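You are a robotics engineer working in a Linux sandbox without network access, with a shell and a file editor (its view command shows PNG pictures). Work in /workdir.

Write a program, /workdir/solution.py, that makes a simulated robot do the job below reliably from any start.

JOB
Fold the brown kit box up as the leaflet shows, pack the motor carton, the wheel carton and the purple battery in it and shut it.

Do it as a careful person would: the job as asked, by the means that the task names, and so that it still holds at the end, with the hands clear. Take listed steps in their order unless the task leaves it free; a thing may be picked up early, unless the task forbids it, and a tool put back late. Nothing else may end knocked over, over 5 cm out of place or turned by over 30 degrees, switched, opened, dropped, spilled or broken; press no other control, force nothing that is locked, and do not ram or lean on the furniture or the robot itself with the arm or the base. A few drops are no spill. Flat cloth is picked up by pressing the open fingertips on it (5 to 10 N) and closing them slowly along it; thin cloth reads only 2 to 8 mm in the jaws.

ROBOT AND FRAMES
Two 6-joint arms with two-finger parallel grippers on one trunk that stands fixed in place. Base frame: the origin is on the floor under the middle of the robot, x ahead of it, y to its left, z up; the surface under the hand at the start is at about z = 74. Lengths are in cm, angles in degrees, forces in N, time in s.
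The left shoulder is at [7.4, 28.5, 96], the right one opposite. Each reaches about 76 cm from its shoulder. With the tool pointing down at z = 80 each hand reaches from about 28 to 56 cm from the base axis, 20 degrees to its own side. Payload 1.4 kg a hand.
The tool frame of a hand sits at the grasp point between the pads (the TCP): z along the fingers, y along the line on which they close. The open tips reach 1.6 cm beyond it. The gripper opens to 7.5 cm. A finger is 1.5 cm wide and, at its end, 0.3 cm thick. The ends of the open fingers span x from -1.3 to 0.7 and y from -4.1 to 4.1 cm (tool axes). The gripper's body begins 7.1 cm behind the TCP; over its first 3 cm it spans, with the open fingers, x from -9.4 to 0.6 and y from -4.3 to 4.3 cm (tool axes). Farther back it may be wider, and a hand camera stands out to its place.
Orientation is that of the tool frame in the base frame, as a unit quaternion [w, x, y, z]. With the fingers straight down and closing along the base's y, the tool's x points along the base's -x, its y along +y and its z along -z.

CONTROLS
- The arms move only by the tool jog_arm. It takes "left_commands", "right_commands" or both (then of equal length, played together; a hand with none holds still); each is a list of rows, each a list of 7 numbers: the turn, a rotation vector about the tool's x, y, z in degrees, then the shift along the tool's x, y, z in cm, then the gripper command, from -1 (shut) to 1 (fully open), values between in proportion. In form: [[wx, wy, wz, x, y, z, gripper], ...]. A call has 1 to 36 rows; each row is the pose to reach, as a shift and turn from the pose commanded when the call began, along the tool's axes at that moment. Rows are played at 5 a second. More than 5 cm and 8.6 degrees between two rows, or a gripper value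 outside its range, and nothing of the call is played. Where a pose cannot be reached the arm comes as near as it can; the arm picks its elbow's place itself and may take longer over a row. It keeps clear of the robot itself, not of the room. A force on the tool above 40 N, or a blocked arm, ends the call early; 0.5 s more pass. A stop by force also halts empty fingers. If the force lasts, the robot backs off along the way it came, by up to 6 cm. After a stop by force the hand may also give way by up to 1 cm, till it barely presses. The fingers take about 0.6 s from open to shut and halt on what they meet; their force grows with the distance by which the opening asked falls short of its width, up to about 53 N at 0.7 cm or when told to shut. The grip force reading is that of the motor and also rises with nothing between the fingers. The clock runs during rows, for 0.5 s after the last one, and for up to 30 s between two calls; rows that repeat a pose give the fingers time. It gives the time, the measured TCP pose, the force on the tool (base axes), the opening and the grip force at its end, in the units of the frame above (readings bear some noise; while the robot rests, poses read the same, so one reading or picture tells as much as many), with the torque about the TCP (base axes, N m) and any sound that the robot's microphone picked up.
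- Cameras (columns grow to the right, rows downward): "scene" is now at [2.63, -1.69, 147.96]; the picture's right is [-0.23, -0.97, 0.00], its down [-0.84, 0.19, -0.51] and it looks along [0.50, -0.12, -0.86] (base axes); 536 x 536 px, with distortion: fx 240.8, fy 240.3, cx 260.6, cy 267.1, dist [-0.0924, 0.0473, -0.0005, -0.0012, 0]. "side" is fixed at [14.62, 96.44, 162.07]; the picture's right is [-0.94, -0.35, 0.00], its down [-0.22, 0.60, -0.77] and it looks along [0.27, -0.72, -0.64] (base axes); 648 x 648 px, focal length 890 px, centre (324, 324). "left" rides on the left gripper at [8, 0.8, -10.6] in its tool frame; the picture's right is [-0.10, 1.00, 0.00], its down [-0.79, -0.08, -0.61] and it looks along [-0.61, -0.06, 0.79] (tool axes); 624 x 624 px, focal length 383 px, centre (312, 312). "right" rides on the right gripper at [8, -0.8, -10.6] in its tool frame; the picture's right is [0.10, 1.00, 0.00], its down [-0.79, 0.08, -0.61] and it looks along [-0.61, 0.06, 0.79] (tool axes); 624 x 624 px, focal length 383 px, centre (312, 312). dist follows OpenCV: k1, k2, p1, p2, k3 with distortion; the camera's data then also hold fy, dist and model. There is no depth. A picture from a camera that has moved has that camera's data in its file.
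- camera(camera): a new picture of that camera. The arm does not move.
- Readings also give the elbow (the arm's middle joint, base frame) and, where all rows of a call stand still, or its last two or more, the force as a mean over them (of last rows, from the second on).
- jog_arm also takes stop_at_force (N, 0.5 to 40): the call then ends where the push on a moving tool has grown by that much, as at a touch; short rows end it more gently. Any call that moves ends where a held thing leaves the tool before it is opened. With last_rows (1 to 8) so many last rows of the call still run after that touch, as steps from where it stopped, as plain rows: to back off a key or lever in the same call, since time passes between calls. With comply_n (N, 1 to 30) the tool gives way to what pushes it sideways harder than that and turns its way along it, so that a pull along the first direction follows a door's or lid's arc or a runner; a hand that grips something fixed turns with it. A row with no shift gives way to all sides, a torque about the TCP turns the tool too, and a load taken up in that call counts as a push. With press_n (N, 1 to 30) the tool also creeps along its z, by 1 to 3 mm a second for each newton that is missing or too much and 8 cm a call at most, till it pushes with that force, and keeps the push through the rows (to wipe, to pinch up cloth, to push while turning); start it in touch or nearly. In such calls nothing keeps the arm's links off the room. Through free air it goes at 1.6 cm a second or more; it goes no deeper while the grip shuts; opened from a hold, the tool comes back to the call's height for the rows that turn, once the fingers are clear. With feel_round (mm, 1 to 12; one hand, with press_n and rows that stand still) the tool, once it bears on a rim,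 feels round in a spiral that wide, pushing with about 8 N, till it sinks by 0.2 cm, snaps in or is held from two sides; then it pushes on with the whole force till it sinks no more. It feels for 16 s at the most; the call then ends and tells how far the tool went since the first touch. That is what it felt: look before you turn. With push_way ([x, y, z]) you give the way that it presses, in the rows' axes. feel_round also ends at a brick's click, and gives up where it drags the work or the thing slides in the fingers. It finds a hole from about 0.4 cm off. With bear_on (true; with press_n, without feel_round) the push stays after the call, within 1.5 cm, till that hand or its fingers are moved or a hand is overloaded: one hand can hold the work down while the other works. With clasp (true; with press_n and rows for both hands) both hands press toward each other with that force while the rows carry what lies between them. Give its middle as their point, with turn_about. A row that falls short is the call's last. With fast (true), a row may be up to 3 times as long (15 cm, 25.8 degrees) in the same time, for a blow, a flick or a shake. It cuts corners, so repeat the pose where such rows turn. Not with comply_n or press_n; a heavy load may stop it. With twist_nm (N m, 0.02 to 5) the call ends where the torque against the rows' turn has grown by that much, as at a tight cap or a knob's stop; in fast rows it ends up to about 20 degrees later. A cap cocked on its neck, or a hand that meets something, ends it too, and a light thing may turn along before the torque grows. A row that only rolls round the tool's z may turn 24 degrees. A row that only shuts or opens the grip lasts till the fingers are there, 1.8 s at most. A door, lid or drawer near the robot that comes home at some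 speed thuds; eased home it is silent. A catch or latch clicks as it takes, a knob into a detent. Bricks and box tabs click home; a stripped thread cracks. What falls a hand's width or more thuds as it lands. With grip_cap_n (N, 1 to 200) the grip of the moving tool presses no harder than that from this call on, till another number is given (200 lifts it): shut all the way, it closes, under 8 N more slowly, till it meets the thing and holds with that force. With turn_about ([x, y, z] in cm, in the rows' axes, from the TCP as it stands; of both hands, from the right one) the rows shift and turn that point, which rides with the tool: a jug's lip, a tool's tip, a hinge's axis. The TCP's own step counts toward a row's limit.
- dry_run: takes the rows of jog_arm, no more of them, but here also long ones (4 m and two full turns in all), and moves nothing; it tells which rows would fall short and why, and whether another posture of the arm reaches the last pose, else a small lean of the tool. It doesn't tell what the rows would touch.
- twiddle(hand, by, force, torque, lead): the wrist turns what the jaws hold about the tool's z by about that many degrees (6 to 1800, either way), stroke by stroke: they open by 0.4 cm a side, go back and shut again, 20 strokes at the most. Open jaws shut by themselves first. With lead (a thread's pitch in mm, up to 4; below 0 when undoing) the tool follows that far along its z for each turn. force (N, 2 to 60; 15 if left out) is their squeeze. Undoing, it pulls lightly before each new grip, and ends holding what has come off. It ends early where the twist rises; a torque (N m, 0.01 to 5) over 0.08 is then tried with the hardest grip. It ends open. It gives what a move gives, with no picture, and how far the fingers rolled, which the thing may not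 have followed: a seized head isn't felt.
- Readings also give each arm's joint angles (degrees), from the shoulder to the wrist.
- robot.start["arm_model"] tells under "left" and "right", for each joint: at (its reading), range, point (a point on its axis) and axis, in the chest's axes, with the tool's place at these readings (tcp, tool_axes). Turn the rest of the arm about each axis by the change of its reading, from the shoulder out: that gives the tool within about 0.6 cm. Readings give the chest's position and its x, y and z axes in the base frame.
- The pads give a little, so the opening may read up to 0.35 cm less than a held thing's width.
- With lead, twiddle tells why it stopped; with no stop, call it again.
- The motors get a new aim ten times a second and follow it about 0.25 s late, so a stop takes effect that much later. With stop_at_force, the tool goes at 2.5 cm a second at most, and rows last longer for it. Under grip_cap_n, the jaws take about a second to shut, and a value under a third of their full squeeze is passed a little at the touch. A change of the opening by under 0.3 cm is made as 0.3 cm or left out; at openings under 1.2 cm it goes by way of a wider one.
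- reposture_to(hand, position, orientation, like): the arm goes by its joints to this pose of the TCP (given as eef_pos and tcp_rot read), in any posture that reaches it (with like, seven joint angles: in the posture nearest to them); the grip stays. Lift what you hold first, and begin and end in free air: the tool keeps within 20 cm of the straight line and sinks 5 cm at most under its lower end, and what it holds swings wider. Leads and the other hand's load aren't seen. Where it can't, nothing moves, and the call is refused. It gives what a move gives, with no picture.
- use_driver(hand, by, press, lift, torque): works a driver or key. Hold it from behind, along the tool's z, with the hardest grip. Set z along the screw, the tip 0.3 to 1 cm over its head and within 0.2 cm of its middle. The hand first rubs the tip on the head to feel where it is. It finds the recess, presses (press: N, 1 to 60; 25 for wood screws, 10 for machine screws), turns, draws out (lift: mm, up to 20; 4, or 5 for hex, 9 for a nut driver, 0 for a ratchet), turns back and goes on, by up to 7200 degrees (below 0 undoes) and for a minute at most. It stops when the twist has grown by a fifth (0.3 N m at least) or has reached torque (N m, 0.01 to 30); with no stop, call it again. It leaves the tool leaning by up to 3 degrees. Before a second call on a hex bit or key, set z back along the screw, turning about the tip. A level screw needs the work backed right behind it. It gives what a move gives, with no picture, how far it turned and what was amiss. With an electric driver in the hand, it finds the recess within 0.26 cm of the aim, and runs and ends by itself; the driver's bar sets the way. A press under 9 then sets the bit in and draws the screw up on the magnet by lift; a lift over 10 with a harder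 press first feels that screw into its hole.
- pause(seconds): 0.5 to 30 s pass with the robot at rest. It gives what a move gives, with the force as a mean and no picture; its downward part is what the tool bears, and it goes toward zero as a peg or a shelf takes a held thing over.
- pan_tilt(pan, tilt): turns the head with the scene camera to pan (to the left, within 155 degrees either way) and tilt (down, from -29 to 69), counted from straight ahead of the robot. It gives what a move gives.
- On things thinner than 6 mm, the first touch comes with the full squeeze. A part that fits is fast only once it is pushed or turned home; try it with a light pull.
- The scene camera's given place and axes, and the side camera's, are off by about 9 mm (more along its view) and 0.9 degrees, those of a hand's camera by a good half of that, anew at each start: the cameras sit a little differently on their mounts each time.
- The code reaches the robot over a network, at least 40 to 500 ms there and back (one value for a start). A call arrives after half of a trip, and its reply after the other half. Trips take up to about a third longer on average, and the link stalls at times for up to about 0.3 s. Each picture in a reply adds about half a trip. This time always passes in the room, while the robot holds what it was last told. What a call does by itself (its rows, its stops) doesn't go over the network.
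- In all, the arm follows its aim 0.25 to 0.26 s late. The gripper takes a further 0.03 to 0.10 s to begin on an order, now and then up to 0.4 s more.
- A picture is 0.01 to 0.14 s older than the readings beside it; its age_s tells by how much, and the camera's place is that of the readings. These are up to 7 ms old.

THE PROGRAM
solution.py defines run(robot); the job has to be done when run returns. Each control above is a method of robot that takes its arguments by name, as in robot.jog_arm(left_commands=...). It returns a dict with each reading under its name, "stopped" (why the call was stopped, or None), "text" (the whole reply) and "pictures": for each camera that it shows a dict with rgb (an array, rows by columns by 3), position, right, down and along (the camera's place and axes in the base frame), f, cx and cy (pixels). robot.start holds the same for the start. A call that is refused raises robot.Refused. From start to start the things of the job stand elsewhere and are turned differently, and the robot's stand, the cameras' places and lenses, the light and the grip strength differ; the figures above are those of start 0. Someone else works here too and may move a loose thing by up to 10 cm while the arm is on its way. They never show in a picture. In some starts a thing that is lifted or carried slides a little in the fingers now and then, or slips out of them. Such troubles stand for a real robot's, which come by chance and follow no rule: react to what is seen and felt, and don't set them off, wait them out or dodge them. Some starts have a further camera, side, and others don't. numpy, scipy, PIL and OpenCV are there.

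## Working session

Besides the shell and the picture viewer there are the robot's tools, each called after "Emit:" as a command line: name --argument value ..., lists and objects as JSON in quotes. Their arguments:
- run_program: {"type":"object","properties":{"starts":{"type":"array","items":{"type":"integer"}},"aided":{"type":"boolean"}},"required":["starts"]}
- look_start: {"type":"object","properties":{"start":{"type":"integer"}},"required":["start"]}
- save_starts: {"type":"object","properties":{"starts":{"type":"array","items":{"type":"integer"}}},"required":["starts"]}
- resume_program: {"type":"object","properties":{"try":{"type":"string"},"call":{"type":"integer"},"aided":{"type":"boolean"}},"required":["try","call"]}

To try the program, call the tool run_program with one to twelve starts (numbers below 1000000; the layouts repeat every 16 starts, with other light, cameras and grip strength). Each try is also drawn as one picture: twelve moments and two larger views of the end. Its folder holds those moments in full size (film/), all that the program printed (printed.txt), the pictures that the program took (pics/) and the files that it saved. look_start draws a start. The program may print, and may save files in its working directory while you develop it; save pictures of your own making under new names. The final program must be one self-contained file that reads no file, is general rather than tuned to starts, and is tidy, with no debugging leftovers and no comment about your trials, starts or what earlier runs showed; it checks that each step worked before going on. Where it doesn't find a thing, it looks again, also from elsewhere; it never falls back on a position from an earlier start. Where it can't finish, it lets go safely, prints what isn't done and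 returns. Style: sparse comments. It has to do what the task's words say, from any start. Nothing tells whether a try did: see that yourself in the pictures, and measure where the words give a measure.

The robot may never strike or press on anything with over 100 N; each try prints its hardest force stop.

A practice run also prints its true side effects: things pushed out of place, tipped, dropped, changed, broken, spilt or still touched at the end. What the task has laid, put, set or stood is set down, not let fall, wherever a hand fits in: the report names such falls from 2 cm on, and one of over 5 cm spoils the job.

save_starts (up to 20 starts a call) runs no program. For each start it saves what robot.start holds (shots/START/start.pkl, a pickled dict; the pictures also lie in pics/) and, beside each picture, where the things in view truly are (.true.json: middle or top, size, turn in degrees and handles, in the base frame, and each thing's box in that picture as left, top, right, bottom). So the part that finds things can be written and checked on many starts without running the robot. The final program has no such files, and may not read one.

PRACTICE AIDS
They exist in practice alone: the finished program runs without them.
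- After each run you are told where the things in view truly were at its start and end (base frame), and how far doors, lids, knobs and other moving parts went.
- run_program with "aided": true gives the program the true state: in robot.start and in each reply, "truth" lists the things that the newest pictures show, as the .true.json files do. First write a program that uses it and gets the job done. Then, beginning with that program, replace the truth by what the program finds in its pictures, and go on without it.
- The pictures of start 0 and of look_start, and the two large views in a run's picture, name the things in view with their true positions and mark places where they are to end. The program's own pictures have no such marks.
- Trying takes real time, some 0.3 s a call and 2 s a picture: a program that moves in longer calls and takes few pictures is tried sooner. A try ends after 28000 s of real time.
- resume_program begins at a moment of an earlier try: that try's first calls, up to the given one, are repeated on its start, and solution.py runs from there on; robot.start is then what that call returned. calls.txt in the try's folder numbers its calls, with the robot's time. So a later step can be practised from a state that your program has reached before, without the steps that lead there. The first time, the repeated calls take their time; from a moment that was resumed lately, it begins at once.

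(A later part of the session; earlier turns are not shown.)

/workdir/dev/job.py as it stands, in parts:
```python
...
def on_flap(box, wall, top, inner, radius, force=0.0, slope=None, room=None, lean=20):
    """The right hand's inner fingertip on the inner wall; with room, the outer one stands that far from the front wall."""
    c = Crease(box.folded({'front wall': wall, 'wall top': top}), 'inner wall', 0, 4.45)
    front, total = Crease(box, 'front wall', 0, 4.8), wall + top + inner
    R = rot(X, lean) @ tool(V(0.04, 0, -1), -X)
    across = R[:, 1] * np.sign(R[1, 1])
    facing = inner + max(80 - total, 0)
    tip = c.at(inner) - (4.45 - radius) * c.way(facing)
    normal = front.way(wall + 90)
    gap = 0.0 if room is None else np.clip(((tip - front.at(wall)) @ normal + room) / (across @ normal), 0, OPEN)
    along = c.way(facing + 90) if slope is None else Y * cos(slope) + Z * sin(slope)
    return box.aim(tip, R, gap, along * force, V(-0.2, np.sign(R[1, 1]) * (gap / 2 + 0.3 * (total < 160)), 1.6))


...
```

```bash
cd /workdir && head -5 runs/139_start45/out.txt; sed 's/the arm would meet//g; s/degrees//g; s/right hand//' runs/139_start45/out.txt | cut -c1-200 | tail -n +6; tail -3 runs/139_start45/calls.txt
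```

```text
dict_keys(['stopped', 'text', 'every row is in reach', 'truth', 'pictures'])
0 8 0 28 -12 9 every row is in reach
0 8 18 30 -6 8 every row is in reach
0 8 -18 31 -12 8 right hand would fall short: row 2 (row 2: the arm would meet the robot's body; short by 0.5 cm and 0.0 degrees; no clear posture reaches the last pose from here; it does with the tool turned by [-14.0, 4.0, -4.0] degrees about the base axes)
0 8 27 33 -4 6 every row is in reach
0 8 -27 34 -12 5  would fall short: row 2 (row 2:  the robot's body; short by 1.0 cm and 0.0 ; no clear posture reaches the last pose from here; it does with the tool turned by [-6.0, 12.0, -7.0]  abo
0 22 0 14 -12 -1  would fall short: row 2 (row 2:  the robot's body; short by 3.0 cm and 0.0 ; no clear posture reaches the last pose from here; it does with the tool turned by [-7.0, 13.0, 0.0]  abou
0 22 18 16 -12 -3  would fall short: row 2 (row 2:  the robot's body; short by 3.8 cm and 0.0 ; no clear posture reaches the last pose from here; it does with the tool turned by [-28.0, 11.0, -1.0]  a
0 22 -18 17 -12 -3  would fall short: row 2 (row 2:  the robot's body; short by 3.4 cm and 0.0 ; no clear posture reaches the last pose from here; it does with the tool turned by [-13.0, 25.0, -10.0] 
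0 22 27 19 -12 -6  would fall short: row 2 (row 2:  the robot's body; short by 4.6 cm and 0.0 ; no clear posture reaches the last pose from here; it does with the tool turned by [-6.0, 12.0, 7.0]  abo
0 22 -27 21 -12 -4  would fall short: row 2 (row 2:  the robot's body; short by 4.5 cm and 0.0 ; no clear posture reaches the last pose from here; it does with the tool turned by [-12.0, 24.0, -14.0] 
0 29 0 7 -12 -8  would fall short: row 2 (row 2:  the robot's body; short by 4.6 cm and 0.0 ; no clear posture reaches the last pose from here; it does with the tool turned by [-14.0, 27.0, 0.0]  abou
0 29 18 9 -12 -9  would fall short: row 2 (row 2:  the robot's body; short by 5.4 cm and 0.0 ; no clear posture reaches the last pose from here; it does with the tool turned by [-13.0, 26.0, 9.0]  abo
0 29 -18 10 -12 -8  would fall short: row 2 (row 2:  the robot's body; short by 6.9 cm and 0.0 ; no clear posture reaches the last pose from here; it does with the tool turned by [-13.0, 25.0, -10.0] 
0 29 27 12 -12 -11  would fall short: row 2 (row 2:  the robot's body; short by 6.2 cm and 0.0 ; no clear posture reaches the last pose from here; it does with the tool turned by [-12.0, 24.0, 14.0]  
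0 29 -27 14 -12 -10  would fall short: row 2 (row 2:  the robot's body; short by 7.7 cm and 0.0 ; no clear posture reaches the last pose from here; it does with the tool turned by [6.0, 29.0, -1.0]  a
1 8 0 27 6 8  would fall short: row 2 (row 2:  the robot's body; short by 3.4 cm and 0.0 ; no clear posture reaches the last pose from here; it does with the tool turned by [-7.0, 13.0, 2.0]  about th
1 8 18 31 15 18 every row is in reach
1 8 -18 8 -2 -2  would fall short: row 2 (row 2:  the robot's body; short by 7.0 cm and 0.0 ; no clear posture reaches the last pose from here; it does with the tool turned by [8.0, 28.0, 9.0]  about 
1 8 27 31 20 18 every row is in reach
1 22 0 20 9 13 every row is in reach
1 22 18 22 20 20 every row is in reach
1 22 -18 9 0 2  would fall short: row 2 (row 2:  the robot's body; short by 5.6 cm and 0.0 ; no clear posture reaches the last pose from here; it does with the tool turned by [-16.0, 23.0, 11.0]  abou
1 22 27 23 23 17 every row is in reach
1 29 0 13 11 13 every row is in reach
1 29 18 17 17 17 every row is in reach
1 29 -18 9 2 4  would fall short: row 2 (row 2:  the robot's body; short by 5.0 cm and 0.0 ; no clear posture reaches the last pose from here; it does with the tool turned by [-16.0, 21.0, 14.0]  abou
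1 29 27 18 18 15 every row is in reach
1 29 -27 4 -2 -2  would fall short: row 2 (row 2:  the robot's body; short by 6.9 cm and 0.0 ; no clear posture reaches the last pose from here)
3 8 0 27 5 14 every row is in reach
3 8 18 8 -7 7  would fall short: row 2 (row 2:  the robot's body; short by 5.0 cm and 0.0 ; no clear posture reaches the last pose from here; it does with the tool turned by [-6.0, 14.0, -2.0]  about 
3 8 -18 32 17 20 every row is in reach
3 8 -27 32 23 18 every row is in reach
3 22 0 20 1 4  would fall short: row 2 (row 2:  the robot's body; short by 1.5 cm and 0.0 ; no clear posture reaches the last pose from here; it does with the tool turned by [-6.0, 12.0, -6.0]  about 
3 22 18 10 -8 -3  would fall short: row 2 (row 2:  the robot's body; short by 6.9 cm and 0.0 ; no clear posture reaches the last pose from here; it does with the tool turned by [-5.0, 13.0, -5.0]  abo
3 22 -18 22 10 11 every row is in reach
3 22 27 2 -12 -6  would fall short: row 2 (row 2:  the robot's body; short by 8.4 cm and 2.0 ; no clear posture reaches the last pose from here; it does with the tool turned by [-8.0, 27.0, -10.0]  ab
3 22 -27 23 14 15 every row is in reach
3 29 0 13 -1 -1  would fall short: row 2 (row 2:  the robot's body; short by 3.7 cm and 0.0 ; no clear posture reaches the last pose from here; it does with the tool turned by [-6.0, 12.0, -7.0]  abou
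3 29 18 7 -8 -8  would fall short: row 2 (row 2:  the robot's body; short by 7.4 cm and 0.0 ; no clear posture reaches the last pose from here; it does with the tool turned by [-4.0, 13.0, -7.0]  abou
3 29 -18 17 6 6 every row is in reach
3 29 27 4 -12 -12  would fall short: row 1, 2 (row 1:  the robot's body; short by 0.6 cm and 4.0 ; no clear posture reaches the last pose from here; it does with the tool turned by [-6.0, 26.0, -13.0]
3 29 -27 19 10 10 every row is in reach
peak MB 97 cpu 1
421 996.1 s dry_run
422 996.2 s dry_run
423 996.4 s dry_run
```

Emit:
save_starts --starts '[56,57,58,59,60,61,62,63,64,65,66,67,68,69,70,71,72,73,74,75]'

```text
shots/56: start.pkl, pics/000_scene.true.json, pics/000_right.true.json, pics/000_left.true.json, pics/000_side.true.json
shots/57: start.pkl, pics/000_scene.true.json, pics/000_right.true.json, pics/000_left.true.json, pics/000_side.true.json
shots/58: start.pkl, pics/000_scene.true.json, pics/000_right.true.json, pics/000_left.true.json, pics/000_side.true.json
shots/59: start.pkl, pics/000_scene.true.json, pics/000_right.true.json, pics/000_left.true.json, pics/000_side.true.json
shots/60: start.pkl, pics/000_scene.true.json, pics/000_right.true.json, pics/000_left.true.json, pics/000_side.true.json
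shots/61: start.pkl, pics/000_scene.true.json, pics/000_right.true.json, pics/000_left.true.json, pics/000_side.true.json
shots/62: start.pkl, pics/000_scene.true.json, pics/000_right.true.json, pics/000_left.true.json, pics/000_side.true.json
shots/63: start.pkl, pics/000_scene.true.json, pics/000_right.true.json, pics/000_left.true.json, pics/000_side.true.json
shots/64: start.pkl, pics/000_scene.true.json, pics/000_right.true.json, pics/000_left.true.json, pics/000_side.true.json
shots/65: start.pkl, pics/000_scene.true.json, pics/000_right.true.json, pics/000_left.true.json, pics/000_side.true.json
shots/66: start.pkl, pics/000_scene.true.json, pics/000_right.true.json, pics/000_left.true.json, pics/000_side.true.json
shots/67: start.pkl, pics/000_scene.true.json, pics/000_right.true.json, pics/000_left.true.json, pics/000_side.true.json
shots/68: start.pkl, pics/000_scene.true.json, pics/000_right.true.json, pics/000_left.true.json, pics/000_side.true.json
shots/69: start.pkl, pics/000_scene.true.json, pics/000_right.true.json, pics/000_left.true.json, pics/000_side.true.json
shots/70: start.pkl, pics/000_scene.true.json, pics/000_right.true.json, pics/000_left.true.json, pics/000_side.true.json
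shots/71: start.pkl, pics/000_scene.true.json, pics/000_right.true.json, pics/000_left.true.json, pics/000_side.true.json
shots/72: start.pkl, pics/000_scene.true.json, pics/000_right.true.json, pics/000_left.true.json, pics/000_side.true.json
shots/73: start.pkl, pics/000_scene.true.json, pics/000_right.true.json, pics/000_left.true.json, pics/000_side.true.json
shots/74: start.pkl, pics/000_scene.true.json, pics/000_right.true.json, pics/000_left.true.json, pics/000_side.true.json
shots/75: start.pkl, pics/000_scene.true.json, pics/000_right.true.json, pics/000_left.true.json, pics/000_side.true.json
```

Emit:
save_starts --starts '[76,77,78,79,80,81,82,83,84,85,86,87,88,89,90,91,92,93,94,95]'

```text
shots/76: start.pkl, pics/000_scene.true.json, pics/000_right.true.json, pics/000_left.true.json, pics/000_side.true.json
shots/77: start.pkl, pics/000_scene.true.json, pics/000_right.true.json, pics/000_left.true.json, pics/000_side.true.json
shots/78: start.pkl, pics/000_scene.true.json, pics/000_right.true.json, pics/000_left.true.json, pics/000_side.true.json
shots/79: start.pkl, pics/000_scene.true.json, pics/000_right.true.json, pics/000_left.true.json, pics/000_side.true.json
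shots/80: start.pkl, pics/000_scene.true.json, pics/000_right.true.json, pics/000_left.true.json, pics/000_side.true.json
shots/81: start.pkl, pics/000_scene.true.json, pics/000_right.true.json, pics/000_left.true.json, pics/000_side.true.json
shots/82: start.pkl, pics/000_scene.true.json, pics/000_right.true.json, pics/000_left.true.json, pics/000_side.true.json
shots/83: start.pkl, pics/000_scene.true.json, pics/000_right.true.json, pics/000_left.true.json, pics/000_side.true.json
shots/84: start.pkl, pics/000_scene.true.json, pics/000_right.true.json, pics/000_left.true.json, pics/000_side.true.json
shots/85: start.pkl, pics/000_scene.true.json, pics/000_right.true.json, pics/000_left.true.json, pics/000_side.true.json
shots/86: start.pkl, pics/000_scene.true.json, pics/000_right.true.json, pics/000_left.true.json, pics/000_side.true.json
shots/87: start.pkl, pics/000_scene.true.json, pics/000_right.true.json, pics/000_left.true.json, pics/000_side.true.json
shots/88: start.pkl, pics/000_scene.true.json, pics/000_right.true.json, pics/000_left.true.json, pics/000_side.true.json
shots/89: start.pkl, pics/000_scene.true.json, pics/000_right.true.json, pics/000_left.true.json, pics/000_side.true.json
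shots/90: start.pkl, pics/000_scene.true.json, pics/000_right.true.json, pics/000_left.true.json, pics/000_side.true.json
shots/91: start.pkl, pics/000_scene.true.json, pics/000_right.true.json, pics/000_left.true.json, pics/000_side.true.json
shots/92: start.pkl, pics/000_scene.true.json, pics/000_right.true.json, pics/000_left.true.json, pics/000_side.true.json
shots/93: start.pkl, pics/000_scene.true.json, pics/000_right.true.json, pics/000_left.true.json, pics/000_side.true.json
shots/94: start.pkl, pics/000_scene.true.json, pics/000_right.true.json, pics/000_left.true.json, pics/000_side.true.json
shots/95: start.pkl, pics/000_scene.true.json, pics/000_right.true.json, pics/000_left.true.json, pics/000_side.true.json
```

```bash
cd /workdir && wc -l dev/{kin,model,see,body,sight,look,item,job,pack,main,debug}.py && cat mk.py && cat dev/body.py
```

```text
   104 dev/kin.py
    84 dev/model.py
   168 dev/see.py
   289 dev/body.py
   229 dev/sight.py
   182 dev/look.py
    92 dev/item.py
   613 dev/job.py
    93 dev/pack.py
    93 dev/main.py
   178 dev/debug.py
  2125 total
#!/usr/bin/env python3
# mk.py exp.py [run checkpoint]
import sys, base64, zlib, glob, os, pickle
mods=[m for m in ('kin','model','see','body','sight','look','item','job','pack','main','debug') if os.path.exists(f'/workdir/dev/{m}.py')]
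s=''.join(open(f'/workdir/dev/{m}.py').read() for m in mods)+'\n\n'+open(f'/workdir/dev/{sys.argv[1]}.py').read()
if len(sys.argv)>2:
    d=sorted(glob.glob(f'/workdir/runs/{sys.argv[2]}*'))[0]; k=sys.argv[3]; raw=open(f'{d}/cp_{k}.pkl','rb').read() if os.path.exists(f'{d}/cp_{k}.pkl') else pickle.load(open(f'{d}/cps.pkl','rb'))[int(k) if k.isdigit() else k]
    if raw[:1]==b'x': raw=zlib.decompress(raw)
    n=int(d.split('start')[1])
    s+=f'\nSAVED={base64.b64encode(zlib.compress(raw))!r}\nHAS_SIDE={os.path.exists(d+"/pics/000_side.png") or os.path.exists(f"/workdir/shots/{n}/pics/000_side.png")}\n'
    print('resume',os.path.basename(d),pickle.loads(raw)['calls'])
open('/workdir/solution.py','w').write(s)


TABLE = 74.0
OPEN = 7.5
TIP = V(0, 0, 1.6)
SLACK = V(0.26, 1.25, 0.76, 0.71, 0.70, 0.63)  # degrees that friction keeps each joint short of its command
STIFF = V(80, 80, 80, 10, 10, 10)  # N m per radian
BULK = V(1.8, 1.8, 1.8, 1.8, 3, 4.5, 3.5, 3.7, 4, 5, 3.5)
STAND = V(16, 89.3)  # front and top of the plate that the arms stand on
MAST = V(3, 5)  # half depth and half width of the post that bears the head
FLEX = 0.1  # share of a joint's give under load that its reading does not show


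class Trouble(Exception):
    pass


class Aim:
    """A true pose of the tool, given by the place p of its point `at`, with the opening and the force to exert there."""
    def __init__(s, p, R, gap=0.0, F=(0, 0, 0), at=TIP):
        s.p, s.R, s.gap, s.F, s.at = np.array(p, float), R, gap, np.array(F, float), np.array(at, float)

    @property
    def tcp(s):
        return s.p - s.R @ s.at

    def but(s, **changes):
        return Aim(**{**vars(s), **changes})

    def on(s, at):
        return s.but(p=s.tcp + s.R @ at, at=at)

    def shifted(s, *d):
        return s.but(p=s.p + np.ravel(d))

    def eased(s, shift=0.0):
        return s.but(p=s.p + shift, F=np.zeros(3))

    def about(s, point, axis, degrees):
        turn = rot(axis, degrees)
        return s.but(p=point + turn @ (s.p - point), R=turn @ s.R)

    def towards(s, other, t):
        mix = lambda a, b: a + (b - a) * t
        return Aim(mix(s.p, other.p), s.R @ turned(rotvec(s.R.T @ other.R) * t), mix(s.gap, other.gap), mix(s.F, other.F), mix(s.at, other.at))


class Arm:
    """One arm, with the measured errors of its joints and of its camera's mount."""
    def __init__(s, name, reading):
        s.name = name
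        s.offset, s.mount, s.blind, s.table = np.zeros(6), np.zeros(6), False, None
        s.slack, s.sag, s.lags = SLACK.copy(), np.zeros(6), []
        s.read(reading)
        s.rest()
        s.lens = s.eye(View(reading['pictures'][name]))[0]

    def read(s, reading):
        q = ik(s.name, np.array(reading[s.name + '_eef_pos'], float), quat_R(reading[s.name + '_tcp_rot']))
        s.q = np.delete(reading[s.name + '_joint angles'], 2) if q is None else q
        s.gap = reading[s.name + '_finger_gap']

    def rest(s):
        s.sent, s.way, s.unsure = s.q, np.zeros(6), True
        s.aim = Aim(*fk(s.name, s.q + s.offset), s.gap, at=np.zeros(3)).on(TIP)

    def strain(s):
        """Degrees by which the load keeps each joint from its command."""
        return s.sent + s.sag - s.q - s.way * s.slack

    def pose(s):
        return fk(s.name, s.q + s.offset - FLEX * s.strain())

    def place(s, at=None):
        p, R = s.pose()
        return p + R @ (s.aim.at if at is None else at)

    def joints(s, aim):
        q = ik(s.name, aim.tcp, aim.R)
        return None if q is None else q - s.offset

    def room(s, aim):
        """Degrees left to the nearest joint limit."""
        q = s.joints(aim)
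        return -99.0 if q is None else min((q - LIMITS[:, 0]).min(), (LIMITS[:, 1] - q).min())

    def margin(s, aim):
        """The room in the joints, or less if camera or wrist come near the robot itself, the leaflet or the wall."""
        room = s.room(aim)
        if room < 1:
            return room - 50
        balls = s.bulk(aim)
        gaps = np.minimum(*(np.linalg.norm(np.maximum(beyond, 0), axis=1) for beyond in (balls[:, ::2] - STAND, abs(balls[:, :2]) - MAST)))
        if s.table:
            gaps = np.minimum(gaps, s.table.clearance(balls))
        return min(room, 4 * (gaps - BULK).min())

    def free(s, aim, room=6):
        return s.margin(aim) > room

    def bulk(s, aim):
        """The middles of balls with the radii BULK that stand for fingers, camera, gripper, wrist and forearm."""
        p, axes, (_, elbow, bend, wrist, R) = fk(s.name, s.joints(aim), True)
        fingers = [(x, y * aim.gap, z) for x, z in ((-1.5, -3), (-6, -6)) for y in (-0.5, 0.5)]
        hand = p + np.array(fingers + [(8, 0, -11), (-4.4, 0, -9), (-4.4, 0, -13)]) @ axes.T
        return np.vstack([hand, wrist, wrist + 5.5 * R[:, 2], bend, 0.7 * bend + 0.3 * elbow])

    def reachable(s, aim, room=4):
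        """The aim, with the fingers tipped outward, upright or inward as far as the arm needs it."""
        axes = np.cross(aim.p - (6, 30 * SIDE[s.name], 0), Z), np.cross(Z, aim.R[:, 2]) + 1e-6, Y
        best = -50, aim
        for tip, axis in itertools.product(range(25), axes):
            tipped = aim.but(R=rot(axis, tip) @ aim.R)
            margin = s.margin(tipped)
            if margin > room:
                return tipped
            if margin - tip / 8 > best[0]:
                best = margin - tip / 8, tipped
        return best[1]

    def levers(s, q, at):
        J = jacobian(s.name, q + s.offset)
        return 0.573 * J[:3].T + np.cross(J[3:].T, fk(s.name, q + s.offset)[1] @ at / 100)

    def commands(s, aims):
        """Joint commands that reach the aims against friction and press with their force."""
        before, way, out = s.joints(s.aim), s.way, []
        for aim in (s.reachable(a, 1.5) for a in aims):
            if s.room(aim) < 1.0:
                raise Trouble(f'the {s.name} hand cannot reach {aim.p.round(1)}')
            q = s.joints(aim)
            way, before = np.clip(way + (q - before) / 0.15, -1, 1), q
            push = np.degrees(s.levers(q, aim.at) @ aim.F / STIFF) * (1 + FLEX) if aim.F.any() else 0
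            out.append((np.clip(q + way * s.slack - s.sag + push, LIMITS[:, 0] + 0.3, LIMITS[:, 1] - 0.3), way, aim))
        return out

    def learn(s):
        """Refits friction and sag from where the arm has come to rest in free air."""
        s.lags.append((s.way, s.q - s.sent + s.way * SLACK))
        way, lag = map(np.array, zip(*s.lags[-30:]))
        for j in range(6):
            A = np.c_[-way[:, j], np.ones(len(way))] * (abs(way[:, j, None]) > 0.9)
            more, s.sag[j] = np.linalg.solve(A.T @ A + np.diag([0.7, 1.5]), A.T @ lag[:, j])
            s.slack[j] = SLACK[j] + more

    def force(s):
        """The force exerted at the aim's point, from the joints' springs less their friction."""
        torque = STIFF * np.radians(s.strain())
        w = 1 / (STIFF * np.radians(s.slack))
        return np.linalg.lstsq(s.levers(s.q, s.aim.at) * w[:, None], torque * w, rcond=None)[0]

    def eye(s, view):
        """The pose of the view's camera on the tool, by the last readings."""
        p, R = fk(s.name, s.q)
        return R.T @ (view.p - p), R.T @ view.R

    def camera(s, q, eye, offset=None, mount=None):
        p, R = fk(s.name, q + (s.offset if offset is None else offset))
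        mount = s.mount if mount is None else mount
        return p + R @ (eye[0] + mount[:3]), R @ turned(mount[3:]) @ eye[1]


class Body:
    def __init__(s, robot):
        s.robot, s.head, s.table, s.clicks = robot, None, None, 0
        s.arm = {h: Arm(h, robot.start) for h in HANDS}

    def use(s, table):
        s.table = table
        for arm in s.arm.values():
            arm.table = table

    def call(s, control, **arguments):
        try:
            reply = getattr(s.robot, control)(**arguments)
        except s.robot.Refused as why:
            raise Trouble(f'{control} was refused: {why}')
        s.clicks += sum(line.count('click') for line in reply['text'].splitlines() if line.startswith('heard'))
        for arm in s.arm.values():
            if arm.name + '_eef_pos' in reply:
                arm.read(reply)
        return reply

    def settle(s, hand, aim):
        """Goes to the aim through free air, and so learns the commanded pose anew."""
        arm = s.arm[hand]
        before, goal = arm.q, arm.joints(aim)
        if goal is None:
            raise Trouble(f'the {hand} hand cannot reach {aim.p.round(1)}')
        p, R = fk(hand, goal)
        s.call('reposture_to', hand=hand, position=p.tolist(), orientation=R_quat(R))
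        arm.sent, arm.way, arm.unsure = goal, np.clip((goal - before) / SLACK, -1, 1), False
        arm.aim = Aim(*arm.pose(), arm.aim.gap, at=np.zeros(3)).on(TIP)

    def recover(s, hands=HANDS):
        """Draws the hands back from whatever they touch."""
        hands = [h for h in hands if s.arm[h].unsure or s.arm[h].aim.p[2] < TABLE + 19.5]
        rows = {h + '_commands': [[0, 0, 0, 0, 0, -back, min(s.arm[h].gap + 1.5, OPEN) / 3.75 - 1] for back in (0, 0, 2, 4, 6)] for h in hands}
        if rows:
            s.call('jog_arm', **rows, grip_cap_n=200)
        for h in hands:
            arm = s.arm[h]
            for shift in (0, 2, 5), (4, 4, 4), (2, 9, 8):
                arm.rest()
                with contextlib.suppress(Trouble):
                    s.settle(h, arm.reachable(arm.aim.shifted(V(1, SIDE[h], 1) * shift)))
                    break

    def go(s, step=2.0, turn=4.5, rows=1, hold=0, by_joints=False, **options):
        """Moves the named hands together through an aim or a list of aims each."""
        goals = {h: options.pop(h) for h in HANDS if h in options}
        goals = {h: [s.arm[h].aim, *map(s.arm[h].reachable, g if isinstance(g, list) else [g])] for h, g in goals.items()}
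        paths = {h: [] for h in goals}
        for k in range(max(map(len, goals.values())) - 1):
            legs = {h: (g[min(k, len(g) - 1)], g[min(k + 1, len(g) - 1)]) for h, g in goals.items()}
            n = max(max(np.linalg.norm(b.tcp - a.tcp) / step, np.linalg.norm(rotvec(a.R.T @ b.R)) / turn,
                        np.linalg.norm(b.F - a.F) / 2.5, rows) for a, b in legs.values())
            for h, (a, b) in legs.items():
                shares = np.linspace(0, 1, math.ceil(n) + 1)[1:]
                if by_joints:
                    q0, q1 = ik(h, a.tcp, a.R), ik(h, b.tcp, b.R)
                    if q1 is None:
                        raise Trouble(f'the {h} hand cannot reach {b.p.round(1)}')
                    paths[h] += [Aim(*fk(h, q0 + (q1 - q0) * t), b.gap, at=np.zeros(3)).on(b.at) for t in shares]
                else:
                    paths[h] += [a.towards(b, t) for t in shares]
        return s.play({h: p + p[-1:] * hold for h, p in paths.items()}, **options)

    def play(s, paths, spare=2.0, **options):
        """Plays the aims row by row. If a call ends at card sliding out of the fingers or at a row that falls a little short, the rest follows."""
        hands = list(paths)
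        now, plan = [(s.arm[h].sent,) for h in hands], []
        for k, row in enumerate(zip(*[s.arm[h].commands(paths[h]) for h in hands])):
            poses = [(fk(h, a[0]), fk(h, b[0])) for h, a, b in zip(hands, now, row)]
            n = math.ceil(max(max(np.linalg.norm(a[0] - b[0]) / 4.6, np.linalg.norm(rotvec(a[1].T @ b[1])) / 8.0, 1) for a, b in poses))
            plan += [(k, [(a[0] + (b[0] - a[0]) * (i + 1) / n, *b[1:]) for a, b in zip(now, row)]) for i in range(n)]
            now = row
        size = math.ceil(len(plan) / math.ceil(len(plan) / 36))
        for first in range(0, len(plan), size):
            numbers, part = zip(*plan[first:first + size])
            commands = {}
            for k, h in enumerate(hands):
                p0, R0 = fk(h, s.arm[h].sent)
                rows = [(*fk(h, row[k][0]), row[k][2].gap) for row in part]
                commands[h + '_commands'] = [[*rotvec(R0.T @ R).tolist(), *(R0.T @ (p - p0)).tolist(), float(np.clip(gap / 3.75 - 1, -1, 1))]
                                             for p, R, gap in rows]
            reply = s.call('jog_arm', **commands, **options)
            slid = re.findall(r'row (\d+).*left the tool', reply['stopped'] or '')
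            short = np.array(re.findall(r'row (\d+):[^)]*short by ([\d.]+) cm and ([\d.]+)', reply['text']), float).reshape(-1, 3)
            last = int(min([len(part), *map(int, slid), *short[:, 0]])) - 1
            for h, row in zip(hands, part[last]):
                s.arm[h].sent, s.arm[h].way, s.arm[h].aim = row
                s.arm[h].unsure |= bool(short.size)
            spare -= np.maximum(short[:, 1], 0.2 + short[:, 2] / 8).sum() if short.size else 9 * ('out of reach' in reply['text'])
            if reply['stopped'] or spare < 0:
                paths = {h: paths.get(h, [arm.aim] * len(paths[hands[0]])) for h, arm in s.arm.items()}
                for arm in s.arm.values():
                    arm.rest()
                if spare < 0 or not slid:
                    raise Trouble(reply['stopped'] or 'a move fell short')
            if slid or short.size:
                return s.play({h: p[numbers[last] + 1:] or p[-1:] for h, p in paths.items()}, spare, **options)
        return reply

    def swing(s, **goals):
        s.go(step=3.0, turn=5.5, hold=2, by_joints=True, **goals)
        for h in goals:
            arm = s.arm[h]
            if arm.unsure or abs(arm.strain()).max() > 2:
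                s.settle(h, arm.aim)
            else:
                arm.learn()

    def view(s, camera):
        """A picture from a camera that has come to rest."""
        arm = s.arm.get(camera)
        for _ in range(5):
            view = cardish(View(s.call('camera', camera=camera)['pictures'][camera]))
            if not arm or np.linalg.norm(arm.eye(view)[0] - arm.lens) < 0.4:
                break
            s.call('pause', seconds=3)
        view.arm, view.blind = arm, np.array(arm.blind if arm else False)
        view.free *= ~view.blind
        if arm:
            view.q, view.eye = arm.q, arm.eye(view)
            view.p, view.R = arm.camera(view.q, view.eye)
        elif s.head:
            view.p, view.R = s.head
        return view
```

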